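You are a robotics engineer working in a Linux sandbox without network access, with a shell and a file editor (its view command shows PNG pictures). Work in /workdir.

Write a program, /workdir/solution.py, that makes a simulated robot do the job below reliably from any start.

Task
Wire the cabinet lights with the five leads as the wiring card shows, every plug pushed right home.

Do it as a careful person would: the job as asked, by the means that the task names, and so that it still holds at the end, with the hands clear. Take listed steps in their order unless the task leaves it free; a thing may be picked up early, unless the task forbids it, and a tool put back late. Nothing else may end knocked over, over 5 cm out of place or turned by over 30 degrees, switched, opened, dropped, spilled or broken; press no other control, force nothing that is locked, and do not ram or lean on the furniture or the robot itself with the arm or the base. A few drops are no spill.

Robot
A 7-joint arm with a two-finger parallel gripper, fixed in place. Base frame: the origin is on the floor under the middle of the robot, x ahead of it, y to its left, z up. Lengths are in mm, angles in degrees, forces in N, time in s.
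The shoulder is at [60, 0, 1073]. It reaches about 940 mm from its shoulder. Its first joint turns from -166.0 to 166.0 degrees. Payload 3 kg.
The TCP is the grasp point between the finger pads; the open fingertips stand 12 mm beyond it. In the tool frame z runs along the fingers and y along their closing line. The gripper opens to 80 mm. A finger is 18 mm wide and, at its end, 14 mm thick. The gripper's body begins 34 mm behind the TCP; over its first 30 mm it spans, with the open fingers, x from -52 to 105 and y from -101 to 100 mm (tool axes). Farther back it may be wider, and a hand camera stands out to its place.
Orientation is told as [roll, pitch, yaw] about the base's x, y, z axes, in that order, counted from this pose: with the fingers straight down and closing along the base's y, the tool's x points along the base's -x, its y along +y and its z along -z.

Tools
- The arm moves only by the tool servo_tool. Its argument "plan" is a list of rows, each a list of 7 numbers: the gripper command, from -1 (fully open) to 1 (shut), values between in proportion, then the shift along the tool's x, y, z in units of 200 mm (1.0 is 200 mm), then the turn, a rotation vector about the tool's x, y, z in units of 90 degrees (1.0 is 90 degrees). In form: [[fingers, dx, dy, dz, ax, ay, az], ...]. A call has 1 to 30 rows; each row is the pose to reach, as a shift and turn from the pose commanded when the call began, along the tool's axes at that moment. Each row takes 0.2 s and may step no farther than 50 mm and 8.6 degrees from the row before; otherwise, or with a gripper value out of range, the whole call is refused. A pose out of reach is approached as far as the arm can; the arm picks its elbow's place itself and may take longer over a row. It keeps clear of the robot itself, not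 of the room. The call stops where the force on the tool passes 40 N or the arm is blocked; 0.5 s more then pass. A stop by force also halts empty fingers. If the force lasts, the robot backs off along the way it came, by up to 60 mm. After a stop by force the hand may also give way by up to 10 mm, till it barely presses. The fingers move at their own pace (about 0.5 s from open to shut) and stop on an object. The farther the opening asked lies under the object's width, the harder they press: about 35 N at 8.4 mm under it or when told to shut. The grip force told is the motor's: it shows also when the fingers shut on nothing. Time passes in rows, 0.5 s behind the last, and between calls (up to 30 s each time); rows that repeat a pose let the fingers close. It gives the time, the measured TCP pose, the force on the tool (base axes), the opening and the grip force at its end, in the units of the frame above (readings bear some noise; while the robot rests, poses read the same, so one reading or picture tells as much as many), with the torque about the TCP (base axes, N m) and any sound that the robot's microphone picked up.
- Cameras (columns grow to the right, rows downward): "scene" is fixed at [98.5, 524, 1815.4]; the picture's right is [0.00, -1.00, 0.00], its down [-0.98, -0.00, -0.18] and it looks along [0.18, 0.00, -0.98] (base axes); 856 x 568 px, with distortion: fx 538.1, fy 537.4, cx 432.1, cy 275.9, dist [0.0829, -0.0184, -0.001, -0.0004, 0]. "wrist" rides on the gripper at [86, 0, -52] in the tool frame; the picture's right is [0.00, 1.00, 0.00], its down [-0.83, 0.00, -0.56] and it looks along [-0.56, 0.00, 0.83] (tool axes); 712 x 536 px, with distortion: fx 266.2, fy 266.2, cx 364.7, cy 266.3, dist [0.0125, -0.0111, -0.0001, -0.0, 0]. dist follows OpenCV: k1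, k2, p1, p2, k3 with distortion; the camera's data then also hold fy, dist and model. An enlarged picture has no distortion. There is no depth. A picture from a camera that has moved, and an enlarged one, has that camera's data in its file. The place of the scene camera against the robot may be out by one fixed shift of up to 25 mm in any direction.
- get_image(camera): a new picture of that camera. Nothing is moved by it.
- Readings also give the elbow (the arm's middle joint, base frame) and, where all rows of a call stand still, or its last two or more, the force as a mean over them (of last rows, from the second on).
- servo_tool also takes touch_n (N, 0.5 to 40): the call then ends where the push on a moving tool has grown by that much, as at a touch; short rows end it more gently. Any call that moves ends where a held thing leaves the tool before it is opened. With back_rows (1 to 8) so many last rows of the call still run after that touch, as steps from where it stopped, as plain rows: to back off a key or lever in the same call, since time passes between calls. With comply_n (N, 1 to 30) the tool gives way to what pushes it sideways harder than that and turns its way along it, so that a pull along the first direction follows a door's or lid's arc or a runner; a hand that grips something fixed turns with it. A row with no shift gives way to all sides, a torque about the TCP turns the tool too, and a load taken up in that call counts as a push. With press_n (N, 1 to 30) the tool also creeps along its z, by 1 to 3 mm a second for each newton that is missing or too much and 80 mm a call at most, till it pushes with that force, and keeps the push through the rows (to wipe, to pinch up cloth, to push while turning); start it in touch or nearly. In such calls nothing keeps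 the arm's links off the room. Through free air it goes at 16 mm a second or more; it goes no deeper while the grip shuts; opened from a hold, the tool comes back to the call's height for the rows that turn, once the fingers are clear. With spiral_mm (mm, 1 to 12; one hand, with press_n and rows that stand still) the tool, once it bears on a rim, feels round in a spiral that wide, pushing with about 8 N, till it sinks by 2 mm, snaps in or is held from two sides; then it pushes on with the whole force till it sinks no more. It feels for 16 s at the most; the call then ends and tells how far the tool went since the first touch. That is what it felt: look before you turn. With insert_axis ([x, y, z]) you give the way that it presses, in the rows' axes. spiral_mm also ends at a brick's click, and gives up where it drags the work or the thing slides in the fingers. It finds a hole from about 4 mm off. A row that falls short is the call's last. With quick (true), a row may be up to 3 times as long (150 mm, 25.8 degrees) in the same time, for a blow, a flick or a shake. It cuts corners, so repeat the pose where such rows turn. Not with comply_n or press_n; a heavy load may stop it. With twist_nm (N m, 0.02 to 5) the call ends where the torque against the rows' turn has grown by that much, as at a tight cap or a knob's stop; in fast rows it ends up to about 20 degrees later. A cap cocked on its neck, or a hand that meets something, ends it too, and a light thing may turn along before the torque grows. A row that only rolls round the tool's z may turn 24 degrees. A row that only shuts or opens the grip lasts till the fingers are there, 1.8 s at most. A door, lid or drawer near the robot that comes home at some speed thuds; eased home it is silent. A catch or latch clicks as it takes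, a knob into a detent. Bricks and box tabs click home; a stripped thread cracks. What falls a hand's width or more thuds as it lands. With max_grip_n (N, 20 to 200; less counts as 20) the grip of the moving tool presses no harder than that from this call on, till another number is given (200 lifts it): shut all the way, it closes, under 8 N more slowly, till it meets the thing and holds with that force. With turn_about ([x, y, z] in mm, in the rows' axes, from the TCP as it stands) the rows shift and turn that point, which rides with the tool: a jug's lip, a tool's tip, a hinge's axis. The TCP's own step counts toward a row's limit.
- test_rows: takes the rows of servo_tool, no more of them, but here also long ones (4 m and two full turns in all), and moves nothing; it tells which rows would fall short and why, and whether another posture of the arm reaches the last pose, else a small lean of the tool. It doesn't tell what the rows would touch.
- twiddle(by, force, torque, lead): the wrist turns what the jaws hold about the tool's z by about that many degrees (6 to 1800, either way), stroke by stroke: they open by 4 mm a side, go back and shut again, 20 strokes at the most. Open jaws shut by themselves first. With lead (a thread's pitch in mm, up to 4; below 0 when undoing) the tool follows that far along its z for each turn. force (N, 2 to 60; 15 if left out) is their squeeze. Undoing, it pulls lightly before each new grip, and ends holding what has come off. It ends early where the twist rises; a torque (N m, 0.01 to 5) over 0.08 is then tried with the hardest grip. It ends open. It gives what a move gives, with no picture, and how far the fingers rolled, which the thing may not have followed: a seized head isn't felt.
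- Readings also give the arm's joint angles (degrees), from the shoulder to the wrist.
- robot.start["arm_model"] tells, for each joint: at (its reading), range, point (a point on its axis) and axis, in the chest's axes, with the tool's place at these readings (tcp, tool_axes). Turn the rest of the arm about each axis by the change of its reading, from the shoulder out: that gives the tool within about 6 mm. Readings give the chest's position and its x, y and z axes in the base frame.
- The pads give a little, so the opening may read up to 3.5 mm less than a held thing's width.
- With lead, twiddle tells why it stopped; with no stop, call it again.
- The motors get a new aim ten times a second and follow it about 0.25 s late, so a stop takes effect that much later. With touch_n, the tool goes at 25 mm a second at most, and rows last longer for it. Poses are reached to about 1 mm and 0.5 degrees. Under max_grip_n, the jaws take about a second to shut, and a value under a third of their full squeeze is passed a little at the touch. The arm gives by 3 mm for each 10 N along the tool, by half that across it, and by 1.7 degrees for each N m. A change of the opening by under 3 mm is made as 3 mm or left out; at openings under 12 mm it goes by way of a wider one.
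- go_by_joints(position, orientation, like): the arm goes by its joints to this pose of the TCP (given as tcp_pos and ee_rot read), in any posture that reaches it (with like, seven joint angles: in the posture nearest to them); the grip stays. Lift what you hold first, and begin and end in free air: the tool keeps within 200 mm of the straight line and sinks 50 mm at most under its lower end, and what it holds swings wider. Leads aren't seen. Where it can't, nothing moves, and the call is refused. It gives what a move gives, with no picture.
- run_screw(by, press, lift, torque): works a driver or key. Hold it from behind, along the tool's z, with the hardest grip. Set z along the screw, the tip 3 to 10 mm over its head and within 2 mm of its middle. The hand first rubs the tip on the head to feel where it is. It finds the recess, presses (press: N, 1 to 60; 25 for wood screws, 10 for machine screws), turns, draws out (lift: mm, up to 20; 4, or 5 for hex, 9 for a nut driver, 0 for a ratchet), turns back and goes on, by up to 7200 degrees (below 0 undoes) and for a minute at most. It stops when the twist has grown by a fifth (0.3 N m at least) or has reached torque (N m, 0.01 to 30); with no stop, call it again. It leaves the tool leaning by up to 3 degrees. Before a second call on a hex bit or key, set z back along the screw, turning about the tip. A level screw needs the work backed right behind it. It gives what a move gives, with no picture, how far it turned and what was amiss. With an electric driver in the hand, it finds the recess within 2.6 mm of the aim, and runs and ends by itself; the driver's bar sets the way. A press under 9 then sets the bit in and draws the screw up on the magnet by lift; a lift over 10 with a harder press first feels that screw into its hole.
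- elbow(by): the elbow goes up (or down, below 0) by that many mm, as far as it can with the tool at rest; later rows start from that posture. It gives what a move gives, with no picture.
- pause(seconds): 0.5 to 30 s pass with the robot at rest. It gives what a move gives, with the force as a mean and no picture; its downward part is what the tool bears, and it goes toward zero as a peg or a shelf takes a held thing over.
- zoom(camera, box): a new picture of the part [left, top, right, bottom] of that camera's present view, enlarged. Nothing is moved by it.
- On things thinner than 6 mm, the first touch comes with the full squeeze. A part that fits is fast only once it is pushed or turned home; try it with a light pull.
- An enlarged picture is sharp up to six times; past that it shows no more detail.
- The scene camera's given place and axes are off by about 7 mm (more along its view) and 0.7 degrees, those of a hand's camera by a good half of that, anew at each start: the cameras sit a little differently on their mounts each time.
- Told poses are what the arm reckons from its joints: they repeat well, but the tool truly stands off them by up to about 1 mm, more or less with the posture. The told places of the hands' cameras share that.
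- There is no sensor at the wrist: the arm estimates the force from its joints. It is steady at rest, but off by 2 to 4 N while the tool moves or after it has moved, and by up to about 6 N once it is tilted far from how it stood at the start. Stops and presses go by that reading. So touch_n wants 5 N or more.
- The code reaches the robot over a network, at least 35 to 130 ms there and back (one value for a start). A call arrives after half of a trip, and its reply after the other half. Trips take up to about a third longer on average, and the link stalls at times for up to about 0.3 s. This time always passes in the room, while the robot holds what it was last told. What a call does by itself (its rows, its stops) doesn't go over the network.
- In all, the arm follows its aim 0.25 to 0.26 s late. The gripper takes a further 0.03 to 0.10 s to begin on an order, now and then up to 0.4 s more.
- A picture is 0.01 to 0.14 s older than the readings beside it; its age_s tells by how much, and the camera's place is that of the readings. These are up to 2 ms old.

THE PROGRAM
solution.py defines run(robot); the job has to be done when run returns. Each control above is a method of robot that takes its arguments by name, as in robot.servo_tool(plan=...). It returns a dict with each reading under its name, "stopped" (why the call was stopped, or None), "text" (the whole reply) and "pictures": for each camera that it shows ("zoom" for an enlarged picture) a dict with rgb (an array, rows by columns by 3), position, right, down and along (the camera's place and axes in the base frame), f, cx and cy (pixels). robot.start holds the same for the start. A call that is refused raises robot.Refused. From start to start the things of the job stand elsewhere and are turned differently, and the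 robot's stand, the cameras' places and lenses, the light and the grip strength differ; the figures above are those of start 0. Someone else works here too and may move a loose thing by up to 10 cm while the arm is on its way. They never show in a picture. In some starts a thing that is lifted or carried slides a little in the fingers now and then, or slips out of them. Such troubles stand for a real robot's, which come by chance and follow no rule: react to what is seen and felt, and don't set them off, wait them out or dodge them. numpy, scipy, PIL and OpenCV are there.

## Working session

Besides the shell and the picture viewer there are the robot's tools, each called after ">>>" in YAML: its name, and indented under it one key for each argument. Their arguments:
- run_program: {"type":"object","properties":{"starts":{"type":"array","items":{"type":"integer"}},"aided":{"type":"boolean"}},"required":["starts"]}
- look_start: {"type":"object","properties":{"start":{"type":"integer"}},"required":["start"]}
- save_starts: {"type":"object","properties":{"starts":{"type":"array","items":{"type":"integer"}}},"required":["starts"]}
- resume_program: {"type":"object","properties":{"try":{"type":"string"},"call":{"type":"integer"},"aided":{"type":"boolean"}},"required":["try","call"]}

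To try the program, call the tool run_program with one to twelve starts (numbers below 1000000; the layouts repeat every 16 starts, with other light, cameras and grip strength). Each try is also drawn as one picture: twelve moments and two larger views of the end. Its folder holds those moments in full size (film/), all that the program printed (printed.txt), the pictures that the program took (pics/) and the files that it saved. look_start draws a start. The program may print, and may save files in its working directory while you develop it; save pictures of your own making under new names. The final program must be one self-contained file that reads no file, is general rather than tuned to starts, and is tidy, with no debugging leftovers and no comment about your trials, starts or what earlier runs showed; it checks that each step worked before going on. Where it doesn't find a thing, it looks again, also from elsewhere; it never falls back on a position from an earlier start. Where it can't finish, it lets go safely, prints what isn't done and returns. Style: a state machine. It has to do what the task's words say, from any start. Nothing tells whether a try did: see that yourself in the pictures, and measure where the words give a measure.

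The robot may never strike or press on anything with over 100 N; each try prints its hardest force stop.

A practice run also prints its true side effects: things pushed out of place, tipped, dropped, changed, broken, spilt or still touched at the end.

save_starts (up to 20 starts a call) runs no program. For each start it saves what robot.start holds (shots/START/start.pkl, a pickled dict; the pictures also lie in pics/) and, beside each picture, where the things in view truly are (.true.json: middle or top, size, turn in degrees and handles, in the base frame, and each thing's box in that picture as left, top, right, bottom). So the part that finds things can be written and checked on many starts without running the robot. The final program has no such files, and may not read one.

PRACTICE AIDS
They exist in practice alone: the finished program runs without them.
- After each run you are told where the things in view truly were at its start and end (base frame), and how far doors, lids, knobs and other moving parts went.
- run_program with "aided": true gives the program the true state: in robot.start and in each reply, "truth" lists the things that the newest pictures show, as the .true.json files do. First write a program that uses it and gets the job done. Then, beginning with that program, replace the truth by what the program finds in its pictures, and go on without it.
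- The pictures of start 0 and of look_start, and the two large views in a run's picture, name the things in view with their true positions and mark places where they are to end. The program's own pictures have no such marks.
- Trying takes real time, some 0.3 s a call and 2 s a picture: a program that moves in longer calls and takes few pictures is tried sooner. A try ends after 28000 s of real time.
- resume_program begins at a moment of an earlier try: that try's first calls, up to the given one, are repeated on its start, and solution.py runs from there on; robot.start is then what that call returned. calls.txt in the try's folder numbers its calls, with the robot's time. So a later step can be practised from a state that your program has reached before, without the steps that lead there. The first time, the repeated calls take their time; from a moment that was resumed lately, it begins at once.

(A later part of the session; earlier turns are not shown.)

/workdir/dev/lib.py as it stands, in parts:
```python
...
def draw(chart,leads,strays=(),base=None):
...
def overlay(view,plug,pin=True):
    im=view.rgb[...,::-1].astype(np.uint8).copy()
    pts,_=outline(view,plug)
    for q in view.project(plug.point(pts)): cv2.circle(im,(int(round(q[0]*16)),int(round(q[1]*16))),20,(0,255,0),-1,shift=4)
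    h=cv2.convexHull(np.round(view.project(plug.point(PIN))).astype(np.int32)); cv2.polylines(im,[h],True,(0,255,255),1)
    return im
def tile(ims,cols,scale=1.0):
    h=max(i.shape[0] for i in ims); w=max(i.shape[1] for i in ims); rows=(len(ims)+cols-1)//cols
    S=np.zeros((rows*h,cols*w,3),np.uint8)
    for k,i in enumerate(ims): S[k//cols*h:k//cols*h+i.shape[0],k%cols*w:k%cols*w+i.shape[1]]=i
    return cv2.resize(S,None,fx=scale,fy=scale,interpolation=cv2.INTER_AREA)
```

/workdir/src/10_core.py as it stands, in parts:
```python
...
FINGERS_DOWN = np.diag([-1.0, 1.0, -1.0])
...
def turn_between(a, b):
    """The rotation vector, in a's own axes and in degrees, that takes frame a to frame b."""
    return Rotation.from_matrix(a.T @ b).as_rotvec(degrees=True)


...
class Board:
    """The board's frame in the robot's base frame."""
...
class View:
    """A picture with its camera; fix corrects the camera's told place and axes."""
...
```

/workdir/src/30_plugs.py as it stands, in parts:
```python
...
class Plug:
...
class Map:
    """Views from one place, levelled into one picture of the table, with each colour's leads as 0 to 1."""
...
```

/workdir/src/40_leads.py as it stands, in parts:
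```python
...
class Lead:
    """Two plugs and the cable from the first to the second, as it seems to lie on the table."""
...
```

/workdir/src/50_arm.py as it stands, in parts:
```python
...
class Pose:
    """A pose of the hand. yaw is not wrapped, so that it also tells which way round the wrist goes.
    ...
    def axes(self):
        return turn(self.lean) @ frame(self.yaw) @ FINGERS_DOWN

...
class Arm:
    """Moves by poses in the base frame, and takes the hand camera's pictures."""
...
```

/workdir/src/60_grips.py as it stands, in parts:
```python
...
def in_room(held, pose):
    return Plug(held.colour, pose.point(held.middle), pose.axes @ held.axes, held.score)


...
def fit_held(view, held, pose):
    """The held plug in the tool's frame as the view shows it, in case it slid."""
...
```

View /workdir/runs/009_start8/film.png

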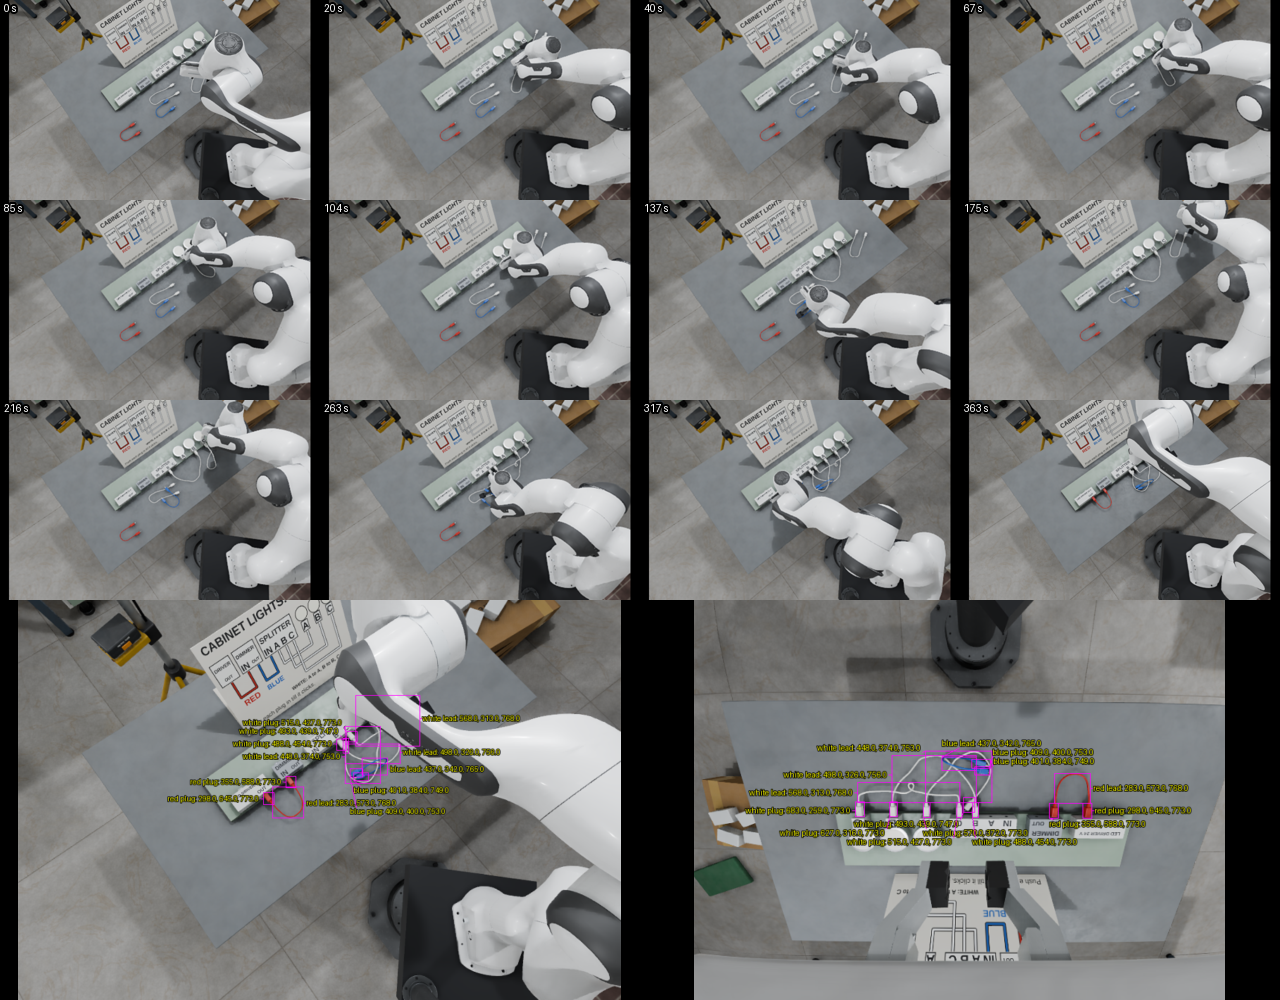

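```bash
cd /workdir && for s in 0 14; do grep -h "seen\|entered" runs/009_start$s/log.txt | paste - - | sed 's/width//; s/  */ /g' | cut -c1-200; echo; done; grep -v "^#\|cpu\|      #.*force on the tool changed" runs/009_start8/log.txt | cut -c1-170 | tail -62
```

```text
 12.9 F [0.2, -0.5, 0.7] seen [0.0, -1.0, 9.5] tip[-23.0, -1.1, 9.7] rot[-0.0, 1.0, -0.0] s0.98 hole [0.1, 0.0, 0.1]	 entered 5.0 pushed 10.7 True F [-0.8, -2.0, -2.1]
 12.9 F [1.6, 0.4, 1.3] seen [0.6, -1.1, 10.1] tip[-22.4, -1.1, 10.6] rot[-0.0, 1.0, -0.0] s0.78 hole [-0.1, -0.0, -0.0]	 entered 4.1 pushed 11.0 True F [-2.1, 0.8, 0.3]
 12.9 F [-0.4, -0.1, 2.0] seen [-0.6, -0.8, 9.2] tip[-23.5, -1.1, 10.5] rot[0.0, 3.0, -1.0] s0.69 hole [-0.2, 0.0, -0.4]	 entered 0.4 pushed 11.0 True F [0.1, 0.1, 0.6]
 12.9 F [-0.7, 0.4, 0.6] seen [0.7, -0.8, 8.8] tip[-22.2, -0.8, 10.3] rot[-0.0, 4.0, 0.0] s0.70 hole [-0.1, -0.0, -0.3]	 entered 4.2 pushed 10.3 True F [-2.8, -2.5, 1.5]
 13.3 F [-0.6, -0.4, -0.5] seen [-0.6, 0.3, 8.2] tip[-23.6, 0.0, 8.5] rot[-0.0, 1.0, -1.0] s0.50 hole [0.1, -0.0, -0.1]	 entered 1.6 pushed 10.2 True F [-2.8, -3.5, 0.1]
 12.9 F [0.1, -0.6, 1.2] seen [1.5, -1.0, 8.0] tip[-21.4, -0.9, 7.1] rot[0.0, -2.0, 0.0] s0.78 hole [-0.2, -0.0, -0.6]	 entered 5.7 pushed 11.5 True F [-2.4, -3.7, 1.0]
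 12.9 F [0.8, 0.6, -0.2] seen [-5.6, -0.9, 8.5] tip[-28.6, -0.7, 8.9] rot[0.0, 1.0, 1.0] s0.86 hole [-0.1, -0.0, -0.4]	 entered -0.9 pushed 11.5 True F [-1.0, 1.0, 1.6]
 12.9 F [-0.4, -0.2, 0.4] seen [-2.8, -1.1, 9.8] tip[-25.7, -1.0, 11.9] rot[0.0, 5.0, 0.0] s0.98 hole [-0.0, -0.0, -0.2]	 entered -0.4 pushed 11.5 True F [0.4, -1.6, -0.1]
 12.9 F [0.2, 0.1, 0.9] seen [-1.7, -1.3, 9.8] tip[-24.7, -1.0, 10.5] rot[1.0, 2.0, 1.0] s0.86 hole [-0.0, -0.0, -0.6]	 entered 2.9 pushed 9.0 True F [-1.4, -7.9, 2.3]
 12.9 F [0.4, 0.7, 0.5] seen [-0.2, -1.0, 8.2] tip[-23.2, -1.1, 7.8] rot[0.0, -1.0, -0.0] s1.00 hole [-0.1, 0.0, -0.2]	 entered 5.4 pushed 11.7 True F [-1.8, 1.7, -0.8]
 12.9 F [-0.1, -0.3, 1.3] seen [-1.9, -1.1, 8.5] tip[-24.9, -1.0, 8.7] rot[0.0, 1.0, 0.0] s0.93 hole None	 entered 4.2 pushed 9.5 True F [-1.9, -3.0, -0.1]
 12.9 F [0.4, 0.6, 0.6] seen [0.5, -1.2, 8.7] tip[-22.5, -1.2, 7.5] rot[-0.0, -3.0, 0.0] s1.00 hole [0.1, 0.0, -0.2]	 entered 3.1 pushed 11.8 True F [-1.0, 2.7, -1.8]
 12.9 F [0.1, 0.3, -0.3] seen [-2.8, -1.2, 7.8] tip[-25.8, -1.1, 8.0] rot[0.0, 1.0, 0.0] s0.94 hole [0.2, 0.0, -0.3]	 entered -0.2 pushed 11.8 True F [-0.4, -0.6, -0.1]
 12.9 F [0.4, 0.3, 1.3] seen [-1.8, -1.3, 9.0] tip[-24.8, -1.2, 9.1] rot[-1.0, 0.0, 0.0] s0.96 hole [0.1, 0.0, -0.4]	 entered 0.3 pushed 11.8 True F [0.4, -0.5, 0.3]
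 12.9 F [0.2, -0.4, -0.2] seen [-1.8, -0.7, 9.4] tip[-24.8, -0.7, 9.6] rot[-0.0, 0.0, 0.0] s0.96 hole [-0.6, 0.0, -0.6]	 entered 4.1 pushed 10.1 True F [-0.6, -1.6, 0.5]

 13.0 F [0.0, -0.1, -0.1] seen [-2.3, 1.3, 8.9] tip[-25.3, 1.1, 8.9] rot[0.0, 0.0, -1.0] s0.81 hole [0.4, 0.0, -0.1]	 entered -1.7 pushed None None F [3.2, 0.1, -1.8]
 13.0 F [-0.4, 0.8, -0.8] seen [-2.4, 1.2, 9.4] tip[-25.4, 1.0, 9.0] rot[0.0, -1.0, -0.0] s0.83 hole [0.3, -0.0, -0.3]	 entered 1.5 pushed None None F [2.9, 0.6, -0.6]
 13.0 F [0.3, 2.1, 1.7] seen [-3.1, 1.4, 9.0] tip[-26.1, 1.3, 8.8] rot[0.0, -1.0, -0.0] s0.83 hole [0.2, 0.0, -0.1]	 entered 0.6 pushed None None F [-0.6, 0.1, -0.5]
 13.0 F [-0.7, 2.0, 0.2] seen [-1.4, 1.4, 9.1] tip[-24.4, 1.4, 8.9] rot[0.0, -1.0, 0.0] s0.81 hole [0.2, 0.0, -0.1]	 entered 1.2 pushed None None F [4.0, 1.0, 1.0]
 13.0 F [1.0, 0.0, -0.1] seen [-2.4, 1.3, 8.6] tip[-25.4, 1.2, 8.1] rot[0.0, -1.0, -0.0] s0.79 hole [0.2, 0.0, -0.0]	 entered 0.9 pushed None None F [0.3, -0.4, 0.9]
 13.0 F [2.8, -0.3, -0.6] seen [-0.0, 1.3, 9.3] tip[-23.0, 1.2, 9.3] rot[0.0, -0.0, -0.0] s0.71 hole [0.2, 0.0, -0.2]	 entered 4.0 pushed 9.7 True F [0.1, -4.3, 1.6]
 13.0 F [0.4, 0.4, -0.4] seen [-1.5, 1.3, 9.6] tip[-24.5, 1.2, 9.6] rot[0.0, -0.0, -0.0] s0.78 hole [0.2, -0.0, -0.7]	 entered 4.0 pushed 11.1 True F [-1.5, 4.6, 0.3]
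 13.0 F [-0.2, 1.9, -0.2] seen [-0.5, 1.3, 9.7] tip[-23.5, 1.1, 9.7] rot[0.0, -0.0, -0.0] s0.57 hole [0.2, 0.0, -0.2]	 entered 4.0 pushed 9.7 True F [0.1, -2.8, -0.4]
 13.0 F [0.7, -0.1, 1.9] seen [-1.3, 1.3, 9.1] tip[-24.3, 1.3, 9.6] rot[0.0, 1.0, -0.0] s0.81 hole [0.3, 0.0, -0.3]	 entered 2.2 pushed 8.7 True F [1.3, -5.4, 1.2]
 13.0 F [-0.6, 0.5, 0.8] seen [-2.6, 1.5, 9.1] tip[-25.6, 1.2, 9.4] rot[-0.0, 1.0, -1.0] s1.00 hole [0.3, -0.0, -0.5]	 entered 3.6 pushed 8.0 True F [0.4, -9.1, 1.6]
 13.0 F [2.1, 0.1, 0.2] seen [-1.9, 1.3, 9.4] tip[-24.9, 1.2, 9.6] rot[0.0, 0.0, -0.0] s0.82 hole [0.1, 0.0, -0.8]	 entered 4.0 pushed 8.2 True F [-2.1, -10.0, 3.8]
 13.0 F [0.6, -0.1, 0.1] seen [-2.4, 0.5, 9.0] tip[-25.4, -0.3, 9.4] rot[-0.0, 1.0, -2.0] s0.83 hole [0.1, -0.0, -0.2]	 entered 0.1 pushed 8.2 True F [5.1, -0.8, -1.4]
 13.0 F [0.9, 0.5, -0.1] seen [-1.4, 1.0, 10.2] tip[-24.4, 1.1, 10.0] rot[-1.0, -1.0, 0.0] s0.97 hole [0.2, 0.0, -0.0]	 entered 3.2 pushed 11.9 True F [-0.5, 6.6, -6.7]
 13.0 F [1.6, -0.3, 1.9] seen [0.8, 1.4, 9.8] tip[-22.2, 1.5, 8.9] rot[-0.0, -2.0, 0.0] s1.00 hole [0.1, -0.0, 0.0]	 entered 2.6 pushed 11.9 True F [1.6, 3.6, -5.4]
 13.0 F [0.1, 0.9, -0.2] seen [-2.3, 1.3, 7.6] tip[-25.3, 1.2, 7.9] rot[-0.0, 1.0, -0.0] s0.97 hole [0.2, 0.0, -0.2]	 entered 0.1 pushed 11.9 True F [3.5, -0.1, -1.6]
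 13.0 F [1.1, -0.2, -0.3] seen [-2.4, 1.5, 8.6] tip[-25.4, 1.6, 8.3] rot[-1.0, -1.0, 0.0] s0.94 hole [-0.1, -0.0, -0.0]	 entered 1.5 pushed 11.9 True F [1.0, -1.8, -0.7]
 13.0 F [1.5, -1.3, 0.5] seen [-1.4, 1.4, 9.3] tip[-24.4, 1.4, 9.2] rot[-0.0, -0.0, -0.0] s0.97 hole [-0.0, 0.0, -0.2]	 entered 3.9 pushed 10.7 True F [-0.2, -2.2, -0.2]
 13.0 F [-0.3, 0.7, 1.1] seen [-1.0, 1.4, 10.0] tip[-24.0, 1.6, 9.9] rot[-1.0, -0.0, 0.0] s1.00 hole [-0.1, -0.0, -0.1]	 entered 3.7 pushed 11.6 True F [-0.6, 6.3, -5.3]

   entered 3.9 pushed 9.8 True F [1.8, -4.7, 3.2]
   seated w[269.1, -13.0, 0.2] h90 d0 s1.00 [splitter B]
   lead c-5 L168 r[-99.9, -182.9, -26.0] h-4 d0 s0.84 | r[-95.9, -124.5, -26.0] h-4 d0 s0.83
   lead c-4 L174 b[143.6, -134.4, -26.0] h4 d0 s0.84 | b[145.5, -192.8, -26.0] h-0 d0 s0.84
   lead c-3 L315 w[230.7, -78.0, -26.0] h-4 d0 s0.87 | w[224.7, -136.4, -26.0] h-4 d0 s0.85
   lead c-4 L321 w[698.7, -27.5, -26.0] h30 d0 s0.87 | w[667.1, 21.9, -26.0] h34 d0 s0.86
   step b[145.5, -192.8, -26.0] h-0 d0 s0.84 -> splitter IN [] c0.6
   plug b[146.6, -193.0, -27.7] h2 d-1 s1.00 grip w28 yaw-43 lean[0.0, 0.0, 0.0] c0.0
   width 12.9 gap 1.2 [-0.1, 0.0, 9.2] tip[-23.1, 0.0, 8.6] rot[0.0, -1.0, 0.0] s1.00
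   width 13.1 F [-0.8, 0.8, -0.1] seen [-1.6, 0.2, 8.1] tip[-24.6, 0.1, 7.9] rot[-0.0, -1.0, -0.0] s0.97 hole [0.2, 0.0, -0.1]
   TROUBLE Trouble('missed the hole')
   entered 1.3 pushed 9.8 True F [-4.0, -1.0, -1.4]
   lead c-4 L165 r[-99.9, -182.9, -26.0] h-4 d0 s0.84 | r[-95.9, -124.5, -26.0] h-4 d0 s0.84
   lead c5 L177 b[133.7, -122.5, -26.0] h94 d-0 s0.92 | b[190.1, -82.0, -26.0] h97 d-0 s0.74
   lead c-3 L324 w[698.8, -27.5, -26.0] h30 d0 s0.88 | w[668.1, 21.9, -26.0] h30 d0 s0.86
   lead c2 L318 w[233.6, -78.0, -26.0] h-4 d0 s0.86 | w[226.7, -135.4, -26.0] h-15 d0 s0.81
   step w[698.8, -27.5, -26.0] h30 d0 s0.88 -> light C [[679.0, -80.0]] c0.7
   plug w[697.1, -29.0, -25.1] h32 d1 s0.99 grip w28 yaw-13 lean[0.0, 0.0, 0.0] c0.0
   width 12.9 gap 1.9 [0.6, -0.0, 9.9] tip[-22.4, 0.0, 10.5] rot[0.0, 1.0, 0.0] s0.99
   width 12.9 F [0.4, 1.1, 1.1] seen [0.8, -0.0, 9.3] tip[-22.2, -0.0, 9.6] rot[0.0, 1.0, -0.0] s1.00 hole [0.4, 0.0, -0.3]
   entered 3.5 pushed 9.1 True F [-0.8, -6.0, 1.6]
   seated w[545.3, -13.2, 0.4] h90 d0 s1.00 [light C]
   lead c-5 L171 r[-99.9, -182.9, -26.0] h-4 d0 s0.84 | r[-94.9, -125.5, -26.0] h-4 d0 s0.83
   lead c-3 L177 b[133.7, -122.6, -26.0] h94 d-0 s0.91 | b[190.1, -82.0, -26.0] h97 d-0 s0.75
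   lead c5 L327 w[545.0, -13.0, 0.0] h90 d-0 s1.00 [light C] | w[602.8, -31.5, -26.0] h30 d0 s0.88
   lead c2 L315 w[233.6, -79.0, -26.0] h-4 d0 s0.85 | w[225.7, -135.4, -26.0] h-15 d0 s0.82
   step w[602.8, -31.5, -26.0] h30 d0 s0.88 -> splitter C [] c1.3
   plug w[600.7, -33.2, -25.6] h32 d-0 s1.00 grip w28 yaw-13 lean[0.0, 0.0, 0.0] c0.6
   width 12.9 gap 0.9 [-0.4, -0.0, 10.6] tip[-23.4, 0.0, 10.4] rot[0.0, -0.0, 0.0] s1.00
   width 12.9 F [1.9, 0.6, 1.3] seen [-1.0, 0.1, 10.3] tip[-24.0, -0.0, 10.8] rot[0.0, 1.0, -0.0] s0.77 hole [0.3, -0.0, -0.3]
   entered 3.4 pushed 9.4 True F [-0.6, -4.2, 0.4]
   seated w[307.2, -12.9, 0.3] h90 d1 s0.99 [splitter C]
   lead c-5 L168 r[-99.9, -182.9, -26.0] h-4 d0 s0.84 | r[-95.9, -124.5, -26.0] h-4 d0 s0.83
   lead c-4 L177 b[133.7, -122.5, -26.0] h94 d-0 s0.92 | b[190.1, -82.0, -26.0] h97 d-0 s0.74
   lead c2 L315 w[232.6, -78.0, -26.0] h-4 d0 s0.86 | w[224.7, -134.4, -26.0] h-15 d0 s0.81
   step w[224.7, -134.4, -26.0] h-15 d0 s0.81 -> light A [] c0.9
   plug w[224.2, -136.0, -25.3] h-15 d1 s0.96 grip w28 yaw-60 lean[0.0, 0.0, 0.0] c0.2
   width 12.9 gap 1.2 [-0.5, -0.0, 9.9] tip[-23.5, 0.0, 10.5] rot[0.0, 1.0, 0.0] s0.96
   width 12.9 F [-0.3, 0.6, 1.0] seen [-1.7, 0.1, 9.1] tip[-24.7, -0.1, 10.7] rot[-0.0, 4.0, -1.0] s0.81 hole [-0.0, 0.0, -0.1]
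   entered 3.5 pushed 8.1 True F [-2.0, -10.9, 4.1]
   seated w[385.2, -12.8, 0.3] h90 d1 s0.99 [light A]
   lead c-4 L168 r[-99.9, -182.9, -26.0] h-4 d0 s0.86 | r[-95.9, -125.5, -26.0] h-4 d0 s0.83
   lead c10 L153 b[250.4, -106.7, -26.0] h173 d-0 s0.67 | b[258.4, -125.5, -26.0] h165 d-0 s0.57
   lead c6 L324 w[385.0, -13.0, 0.0] h90 d-0 s1.00 [light A] | w[283.1, -19.6, -26.0] h53 d-0 s0.45
   step r[-99.9, -182.9, -26.0] h-4 d0 s0.86 -> dimmer IN [] c0.9
   plug r[-99.2, -183.6, -26.7] h-4 d-1 s1.00 grip w28 yaw-49 lean[0.0, 0.0, 0.0] c0.0
   width 12.9 gap 1.9 [-0.1, 0.0, 8.5] tip[-23.1, 0.0, 8.1] rot[0.0, -1.0, 0.0] s1.00
   width 12.9 F [-0.4, -1.1, 1.3] seen [-0.9, -0.1, 8.0] tip[-23.9, -0.2, 8.3] rot[-0.0, 1.0, -0.0] s1.00 hole [0.4, -0.0, 0.2]
   entered 3.3 pushed 9.4 True F [-0.2, -5.7, 2.2]
   seated r[80.3, -12.3, 0.1] h90 d0 s1.00 [dimmer IN]
   lead c4 L174 r[80.0, -13.0, 0.0] h90 d-0 s1.00 [dimmer IN] | r[-10.8, -58.2, -26.0] h127 d-0 s0.87
   lead c2 L156 b[250.4, -106.7, -26.0] h173 d-0 s0.66 | b[258.4, -125.5, -26.0] h165 d-0 s0.57
   lead c-2 L321 w[385.0, -13.0, 0.0] h90 d-0 s1.00 [light A] | w[283.1, -18.6, -26.0] h53 d-0 s0.48
   step r[-10.8, -58.2, -26.0] h127 d-0 s0.87 -> driver OUT [] c0.0
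   plug r[-11.2, -59.0, -25.9] h130 d2 s1.00 grip w28 yaw85 lean[0.0, 0.0, 0.0] c0.0
   width 12.9 gap 0.8 [-0.3, 0.0, 9.2] tip[-23.3, 0.0, 9.8] rot[0.0, 2.0, 0.0] s1.00
   width 12.9 F [-0.1, 1.2, 2.3] seen [-0.8, -0.2, 9.2] tip[-23.8, -0.1, 9.6] rot[0.0, 1.0, 0.0] s0.99 hole [0.3, -0.0, -0.0]
   entered 5.0 pushed 10.1 True F [-0.1, -1.2, 2.1]
   seated r[-0.1, -12.6, -0.2] h90 d-0 s1.00 [driver OUT]
   lead c2 L156 b[251.4, -106.7, -26.0] h173 d-0 s0.68 | b[258.4, -125.5, -26.0] h165 d-0 s0.57
   lead c-2 L321 w[385.0, -13.0, 0.0] h90 d-0 s1.00 [light A] | w[283.1, -19.6, -26.0] h53 d-0 s0.47
   step r[-10.8, -58.2, -26.0] h127 d-0 s0.87 -> driver OUT [] c0.0
```

```bash
cd /workdir/dev && cat >> lib.py <<'E'
def load(path):
    d=pickle.load(open(path,'rb')); d['board']=Board(*d['board'])
    for p in d['pics']: p['rgb']=cv2.imdecode(p['rgb'],1)
    d['views']=[View(p,d['fix']) for p in d['pics']]
    d['pose']=Pose(**d['pose'])
    return d
def P(v): return v and Plug(**v)
E
cat > surv.py <<'E'
"""surv.py run_dir [first last] : the surveys of a run as one sheet"""
from lib import *
d=glob.glob('/workdir/runs/'+sys.argv[1])[0]
fs=sorted(glob.glob(d+'/*_survey.pkl'))
if len(sys.argv)>2: fs=[fs[int(k)] for k in sys.argv[2].split(',')]
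scale=float(sys.argv[3]) if len(sys.argv)>3 else 0.62
ims=[]
for f in fs:
    s=load(f); ch=Map(s['views'][:2],s['board'],(-250,-310),(800,80),1.0)
    leads=[Lead([P(p) for p in pl],c,k) for pl,c,k in s['leads']]
    im=draw(ch,leads,[P(p) for p in s['strays']]) if len(sys.argv)<5 else draw(ch,[])
    im=im[30:370].copy()
    cv2.putText(im,str(s['n']),(5,30),0,1,(0,255,255),2); ims.append(im)
cv2.imwrite('a.png',tile(ims,3 if scale<0.7 else 2 if scale<1 else 1,scale))
E
python surv.py 009_start0
```

```text
(no output)
```

View /workdir/dev/a.png

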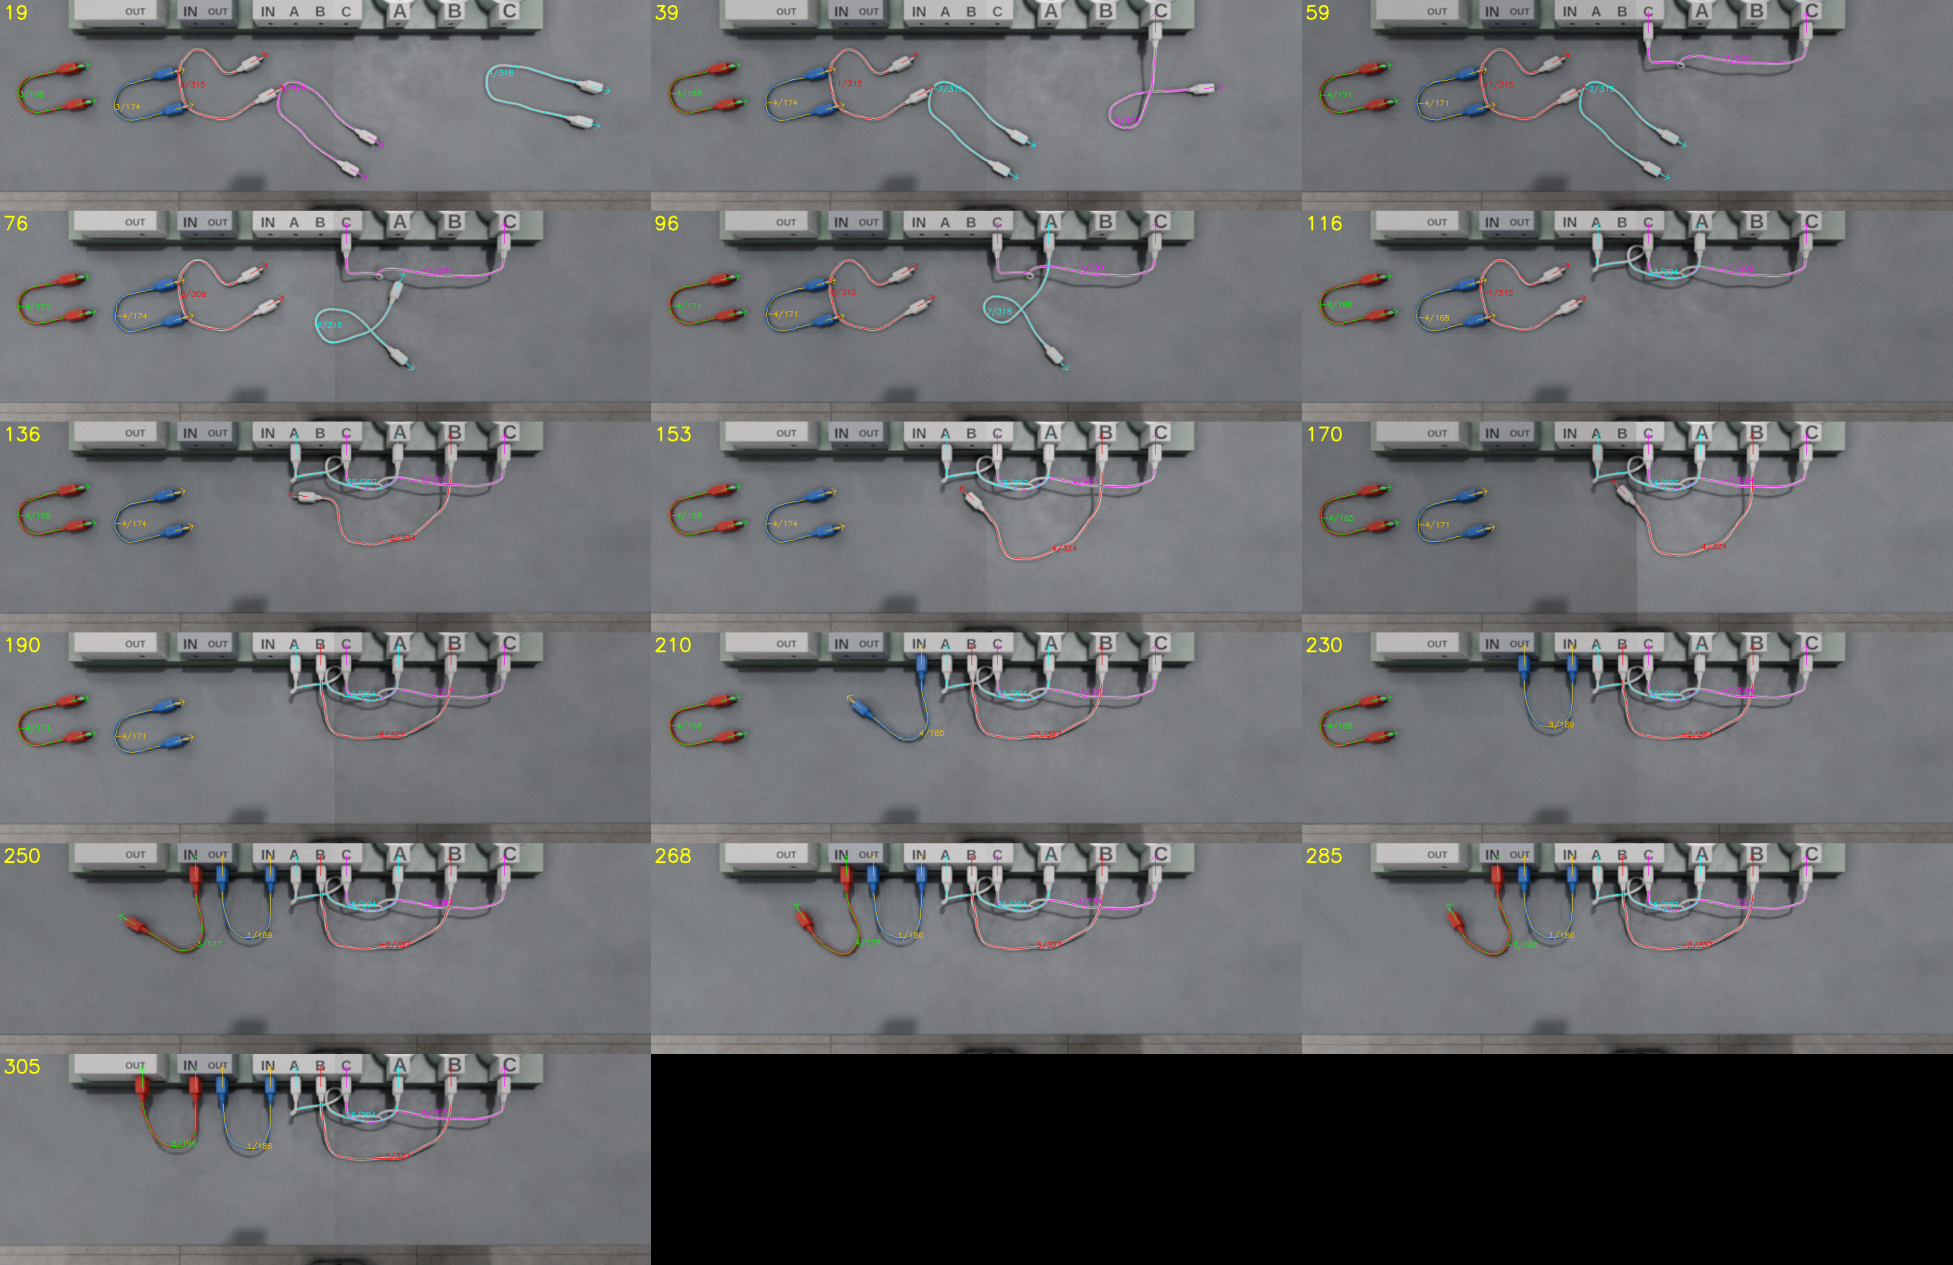

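```bash
cd /workdir/dev && cat > t10.py <<'E'
from lib import *
ims=[]
for run in sys.argv[1].split(','):
  d=glob.glob('/workdir/runs/'+run)[0]
  picks=sorted(glob.glob(d+'/*_pick.pkl')); al=sorted(glob.glob(d+'/*_align.pkl'))
  for k,(a,b) in enumerate(zip(picks,al)):
    o=[]
    for f in (a,b):
        s=load(f); held=P(s['held']); seen=fit_held(s['views'][0],held,s['pose'])
        o.append(f"{seen.middle.round(1)} p{turn_between(FINGERS_DOWN,seen.axes)[1]:+.0f} s{seen.score:.2f}")
        if run+':%d'%k in sys.argv[2:]: ims.append(overlay(s['views'][0],in_room(seen,s['pose']))[:,120:600])
    print(run,k,held.colour,held.middle.round(1),*o,sep=' | ')
if ims: cv2.imwrite('a.png',tile(ims,4,.9))
E
python t10.py 009_start0,009_start14 009_start0:4 009_start0:6 009_start0:2 009_start14:7
```

```text
009_start0 | 0 | white | [-0.6  0.  10. ] | [-0.5  0.9  9.6] p+0 s0.91 | [ 0.  -1.   9.5] p+1 s0.98
009_start0 | 1 | white | [-0.5 -0.   9.8] | [-0.4  0.6 10. ] p-0 s0.91 | [ 0.6 -1.1 10.1] p+1 s0.78
009_start0 | 2 | white | [-0.5 -0.   8.9] | [-0.3  1.1  9.3] p-0 s0.85 | [-0.6 -0.8  9.2] p+3 s0.69
009_start0 | 3 | white | [-0.3  0.   8.9] | [ 0.  -0.7  8.9] p+2 s0.74 | [ 0.7 -0.8  8.8] p+4 s0.70
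009_start0 | 4 | white | [-0.6 -0.   8.3] | [-0.3  1.3  8.3] p-1 s1.00 | [-0.6  0.3  8.2] p+1 s0.50
009_start0 | 5 | white | [-0.2 -0.   8.2] | [ 0.5 -0.1  7.3] p-0 s0.92 | [ 1.5 -1.   8. ] p-2 s0.78
009_start0 | 6 | white | [-5.3  0.   9. ] | [-4.7 -0.7  8.7] p+0 s1.00 | [-5.6 -0.9  8.5] p+1 s0.86
009_start0 | 7 | white | [-2.7  0.   8.6] | [-1.1 -1.2  7.6] p+3 s0.76 | [-2.8 -1.1  9.8] p+5 s0.98
009_start0 | 8 | white | [-1.7  0.   9.4] | [-2.1 -0.7 10.1] p+4 s0.88 | [-1.7 -1.3  9.8] p+2 s0.86
009_start0 | 9 | blue | [-0.4  0.   8.4] | [-0.5  0.2  8.1] p-0 s0.90 | [-0.2 -1.   8.2] p-1 s1.00
009_start0 | 10 | blue | [-0.8  0.   9.1] | [-0.9 -0.7  8.8] p-1 s0.83 | [-1.9 -1.1  8.5] p+1 s0.93
009_start0 | 11 | red | [-0.2  0.   8.5] | [-0.5  0.3  8.5] p-1 s0.89 | [ 0.5 -1.2  8.7] p-3 s1.00
009_start0 | 12 | red | [-1.3  0.   8.9] | [-1.5 -0.9  8.4] p-1 s0.89 | [-2.8 -1.2  7.8] p+1 s0.94
009_start0 | 13 | red | [-0.9  0.   8.8] | [-1.  -1.1  8.8] p-1 s0.85 | [-1.8 -1.3  9. ] p+0 s0.96
009_start0 | 14 | red | [-1.3  0.   9.3] | [-1.2 -1.1  9.7] p-1 s0.84 | [-1.8 -0.7  9.4] p+0 s0.96
009_start14 | 0 | white | [-1.1 -0.   9.1] | [-0.6  0.   8.9] p+0 s0.82 | [-2.3  1.3  8.9] p+0 s0.81
009_start14 | 1 | white | [-1.4  0.   9.9] | [-1.3  0.7  9.5] p-1 s1.00 | [-2.4  1.2  9.4] p-1 s0.83
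009_start14 | 2 | white | [-2.1 -0.   9. ] | [-2.1  1.2  8.1] p-3 s0.66 | [-3.1  1.4  9. ] p-1 s0.83
009_start14 | 3 | white | [-1.  -0.   8.7] | [-0.4  1.2  8.6] p-1 s0.76 | [-1.4  1.4  9.1] p-1 s0.81
009_start14 | 4 | white | [-1.6 -0.   8.7] | [-2.   0.7  8.5] p-1 s0.66 | [-2.4  1.3  8.6] p-1 s0.79
009_start14 | 5 | white | [-0.2 -0.   9.4] | [0.6 1.3 8.9] p+0 s0.87 | [-0.   1.3  9.3] p-0 s0.71
009_start14 | 6 | white | [-1.2  0.   9.3] | [-0.7  1.2  9. ] p-0 s0.97 | [-1.5  1.3  9.6] p-0 s0.78
009_start14 | 7 | white | [0.  0.  9.4] | [1.  1.6 8.5] p-5 s0.92 | [-0.5  1.3  9.7] p-0 s0.57
009_start14 | 8 | white | [-0.5 -0.   9.1] | [-0.6  1.1  9.3] p+0 s0.89 | [-1.3  1.3  9.1] p+1 s0.81
009_start14 | 9 | white | [-1.5 -0.   9.4] | [-1.1 -0.5  9.6] p-0 s0.93 | [-2.6  1.5  9.1] p+1 s1.00
009_start14 | 10 | white | [-1.1 -0.   9.6] | [-0.7 -0.2  9.8] p+0 s0.76 | [-1.9  1.3  9.4] p+0 s0.82
009_start14 | 11 | blue | [-1.  -0.  10.1] | [-1.7  0.2 10.3] p-1 s1.00 | [-2.4  0.5  9. ] p+1 s0.83
009_start14 | 12 | blue | [-0.6 -0.  10.1] | [-0.6  1.1  9.9] p-1 s1.00 | [-1.4  1.  10.2] p-1 s0.97
009_start14 | 13 | blue | [0.4 0.  9.4] | [ 0.5 -0.7  9. ] p-1 s0.92 | [0.8 1.4 9.8] p-2 s1.00
009_start14 | 14 | red | [-0.7 -0.   8.4] | [-1.1  1.1  8.5] p-1 s0.94 | [-2.3  1.3  7.6] p+1 s0.97
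009_start14 | 15 | red | [-1.5 -0.   9.3] | [-1.9  1.6  8.7] p-1 s0.91 | [-2.4  1.5  8.6] p-1 s0.94
009_start14 | 16 | red | [-0.9 -0.   9.3] | [-1.2  1.5  9.3] p-1 s0.92 | [-1.4  1.4  9.3] p-0 s0.97
009_start14 | 17 | red | [-0.9 -0.   9.8] | [-0.8  0.8  9.5] p-1 s0.92 | [-1.   1.4 10. ] p-0 s1.00
```

View /workdir/dev/a.png

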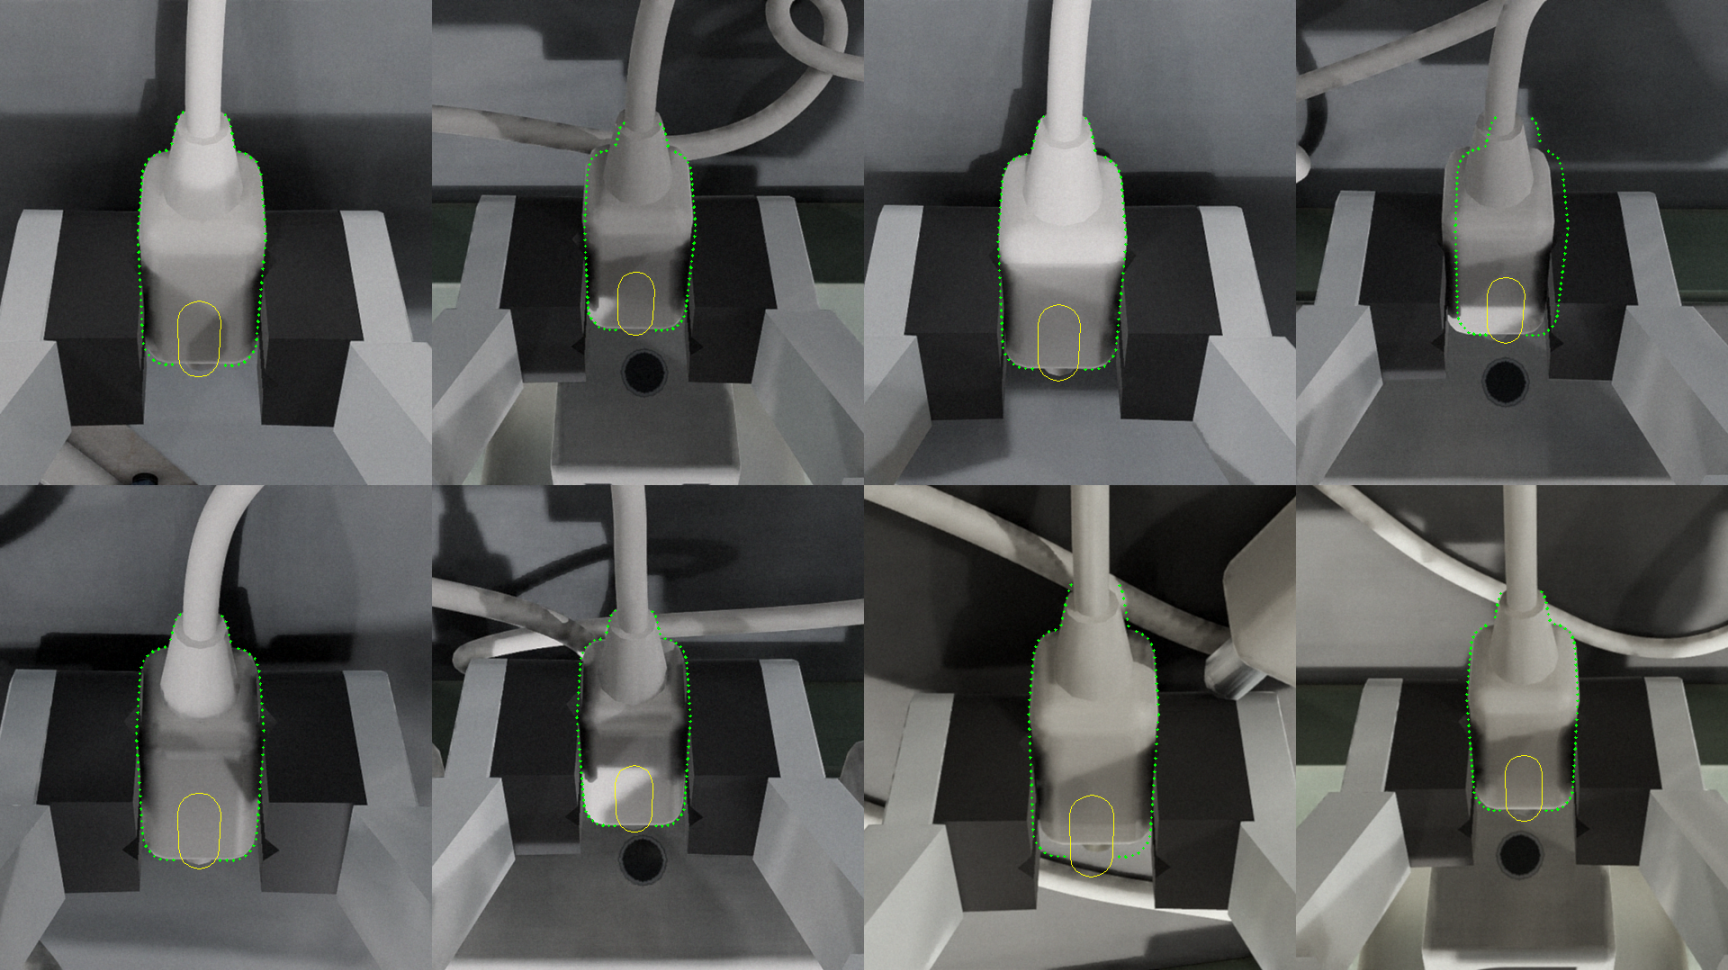

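```bash
cd /workdir/dev && python - <<'E'
from lib import *
for run in ('009_start0','009_start14'):
  st=pickle.load(open('/workdir/shots/%s/start.pkl'%run.split('start')[1],'rb'))
  class R: start=st
  arm=Arm(R)
  d='/workdir/runs/'+run
  for kind in ('pick','align'):
    o=[]
    for f in sorted(glob.glob(d+f'/*_{kind}.pkl'))[:9]:
        s=load(f); raw=View(s['pics'][0]); axes=raw.axes.T@arm.camera_in_tool; tcp=raw.eye-axes@arm.eye_in_tool
        o.append(((tcp-s['pose'].tcp)@axes).round(1).tolist()+[round(np.linalg.norm(turn_between(axes,s['pose'].axes)),2).item(), s['pics'][0]['age_s']])
    print(run,kind,o)
  print(s['fix'].round(2), arm.eye_in_tool.round(2))
E
grep -h "board" ../runs/009*/log.txt | grep fix; python -c "
import numpy as np; x=np.load('x0.npy'); print(x[4:7],np.degrees(x[7:10]))"
```

```text
009_start0 pick [[0.1, 1.8, 0.2, 0.03, 0.128], [-0.2, 1.4, -0.0, 0.05, 0.118], [0.6, 2.0, -0.1, 0.08, 0.121], [0.3, -0.2, -0.0, 0.06, 0.111], [0.9, 2.0, -0.1, 0.12, 0.114], [-0.4, 0.5, 0.1, 0.03, 0.124], [2.4, -0.1, -0.2, 0.16, 0.122], [1.7, -0.6, 0.1, 0.15, 0.115], [1.5, -0.6, 0.2, 0.15, 0.117]]
009_start0 align [[0.5, -0.4, 0.2, 0.14, 0.117], [0.4, -0.4, 0.3, 0.13, 0.098], [1.0, -0.3, -0.0, 0.18, 0.119], [0.6, -0.2, 0.2, 0.09, 0.095], [0.6, -0.7, -0.0, 0.17, 0.119], [0.6, -0.5, 0.4, 0.17, 0.107], [0.6, -0.3, 0.1, 0.15, 0.107], [0.7, -0.5, 0.3, 0.13, 0.102], [0.9, -0.6, 0.3, 0.13, 0.125]]
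[-0.91 -2.31 -0.1   0.12  0.24  0.03] [ 85.19  -0.71 -51.95]
009_start14 pick [[0.9, -1.2, -0.0, 0.08, 0.019], [0.8, -0.7, -0.2, 0.06, 0.041], [-0.7, 0.1, 0.1, 0.12, 0.023], [-0.4, 0.2, -0.1, 0.13, 0.019], [-0.9, 0.3, -0.2, 0.14, 0.04], [-0.9, 0.0, 0.1, 0.09, 0.04], [-1.7, -0.1, -0.0, 0.15, 0.04], [-0.5, 0.5, -0.0, 0.15, 0.015], [-0.2, -0.1, -0.1, 0.11, 0.04]]
009_start14 align [[-1.0, 0.1, -0.0, 0.17, 0.026], [-1.0, -0.1, 0.3, 0.14, 0.015], [-1.0, 0.2, -0.1, 0.09, 0.043], [-1.2, 0.1, 0.2, 0.09, 0.026], [-1.1, 0.1, -0.0, 0.12, 0.03], [-0.9, 0.0, 0.1, 0.1, 0.03], [-1.3, 0.1, -0.1, 0.14, 0.039], [-1.2, 0.1, 0.0, 0.13, 0.037], [-0.9, 0.0, -0.1, 0.14, 0.048]]
[ 1.5  -1.74 -2.19 -0.01 -0.01 -0.38] [ 86.9    1.24 -52.  ]
   board [273.2, 688.7, 773.0] 45.0 fix [-0.9, -2.3, -0.1, 0.1, 0.2, 0.0]
   board [272.0, 620.1, 773.4] 45.0 fix [1.5, -1.7, -2.2, -0.0, -0.0, -0.4]
   board [308.2, 655.0, 773.5] 45.0 fix [-1.4, -2.7, -10.7, -0.1, -0.1, -0.2]
[-0.10985856 -1.36837242 -0.01444998] [-0.07260809  0.37268998  0.02654032]
```

```bash
cd /workdir/dev && python - <<'E'
from lib import *
o=[]
for s in list(range(32)):
  st=pickle.load(open('/workdir/shots/%d/start.pkl'%s,'rb'))
  class R: start=st
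  arm=Arm(R); o.append(np.r_[arm.eye_in_tool,arm.camera_in_tool[2],st['chest position'],st['ee_rot'][2]])
o=np.array(o); print(o[:6].round(2)); print(o.mean(0).round(3),o.std(0).round(3))
for run in ('009_start0','009_start14','009_start8'):
  A=[];b=[]
  for f in sorted(glob.glob(f'/workdir/runs/{run}/*_pick.pkl')+glob.glob(f'/workdir/runs/{run}/*_align.pkl')+glob.glob(f'/workdir/runs/{run}/*_survey.pkl')):
    s=load(f); raw=View(s['pics'][0]); A.append(np.c_[np.eye(3),s['pose'].axes]); b.append(raw.eye-s['pose'].tcp)
  A=np.concatenate(A);b=np.concatenate(b); x=np.linalg.lstsq(A,b,rcond=None)[0]; print(x.round(2),(A@x-b).std().round(2))
print([k for k in st if k not in('pictures',)])
E
```

```text
[[ 8.5190e+01 -7.1000e-01 -5.1950e+01 -5.6000e-01 -0.0000e+00  8.3000e-01
   0.0000e+00 -0.0000e+00  1.0729e+03  0.0000e+00]
 [ 8.6000e+01  9.0000e-01 -5.2100e+01 -5.6000e-01 -0.0000e+00  8.3000e-01
   0.0000e+00  2.0000e-01  1.0730e+03  0.0000e+00]
 [ 8.6000e+01 -1.1000e+00 -5.1900e+01 -5.6000e-01 -0.0000e+00  8.3000e-01
   1.0000e-01 -1.0000e-01  1.0730e+03  0.0000e+00]
 [ 8.5700e+01  8.0000e-01 -5.1900e+01 -5.6000e-01  0.0000e+00  8.3000e-01
   0.0000e+00  0.0000e+00  1.0731e+03  0.0000e+00]
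 [ 8.7590e+01  1.0800e+00 -5.1840e+01 -5.6000e-01 -0.0000e+00  8.3000e-01
   0.0000e+00 -2.0000e-01  1.0730e+03  0.0000e+00]
 [ 8.7500e+01  1.0000e-01 -5.1800e+01 -5.6000e-01  0.0000e+00  8.3000e-01
  -2.0000e-01  0.0000e+00  1.0730e+03  0.0000e+00]]
[ 8.638400e+01  2.090000e-01 -5.180000e+01 -5.620000e-01 -0.000000e+00
  8.270000e-01  9.000000e-03  1.200000e-02  1.072984e+03 -9.000000e-03] [0.985 0.984 0.291 0.001 0.001 0.001 0.091 0.086 0.079 0.038]
[ 1.420e+00 -4.400e-01 -2.300e-01  8.647e+01  2.000e-02 -5.214e+01] 0.17
[-6.300e-01  1.350e+00 -2.400e-01  8.637e+01 -5.000e-02 -5.218e+01] 0.15
[  0.43   1.11  -0.19  85.81  -0.   -51.23] 0.17
['stopped', 'text', 'clock', 'tcp_pos', 'ee_rot', 'wrist_force', 'moment', 'gripper_width', 'finger_force', 'joint angles', 'elbow', 'chest position', 'chest axes', 'arm_model']
```

```bash
cd /workdir/dev && python surv.py 009_start14 0,6,7,8,9,10,11,12,13,14,17,18 && cp a.png b.png && python surv.py 009_start8 0,1,2,3,4,5,6,7,9 && python -c "
import cv2,numpy as np; cv2.imwrite('a.png',np.vstack([cv2.imread('b.png'),cv2.imread('a.png')]))"
```

```text
(no output)
```

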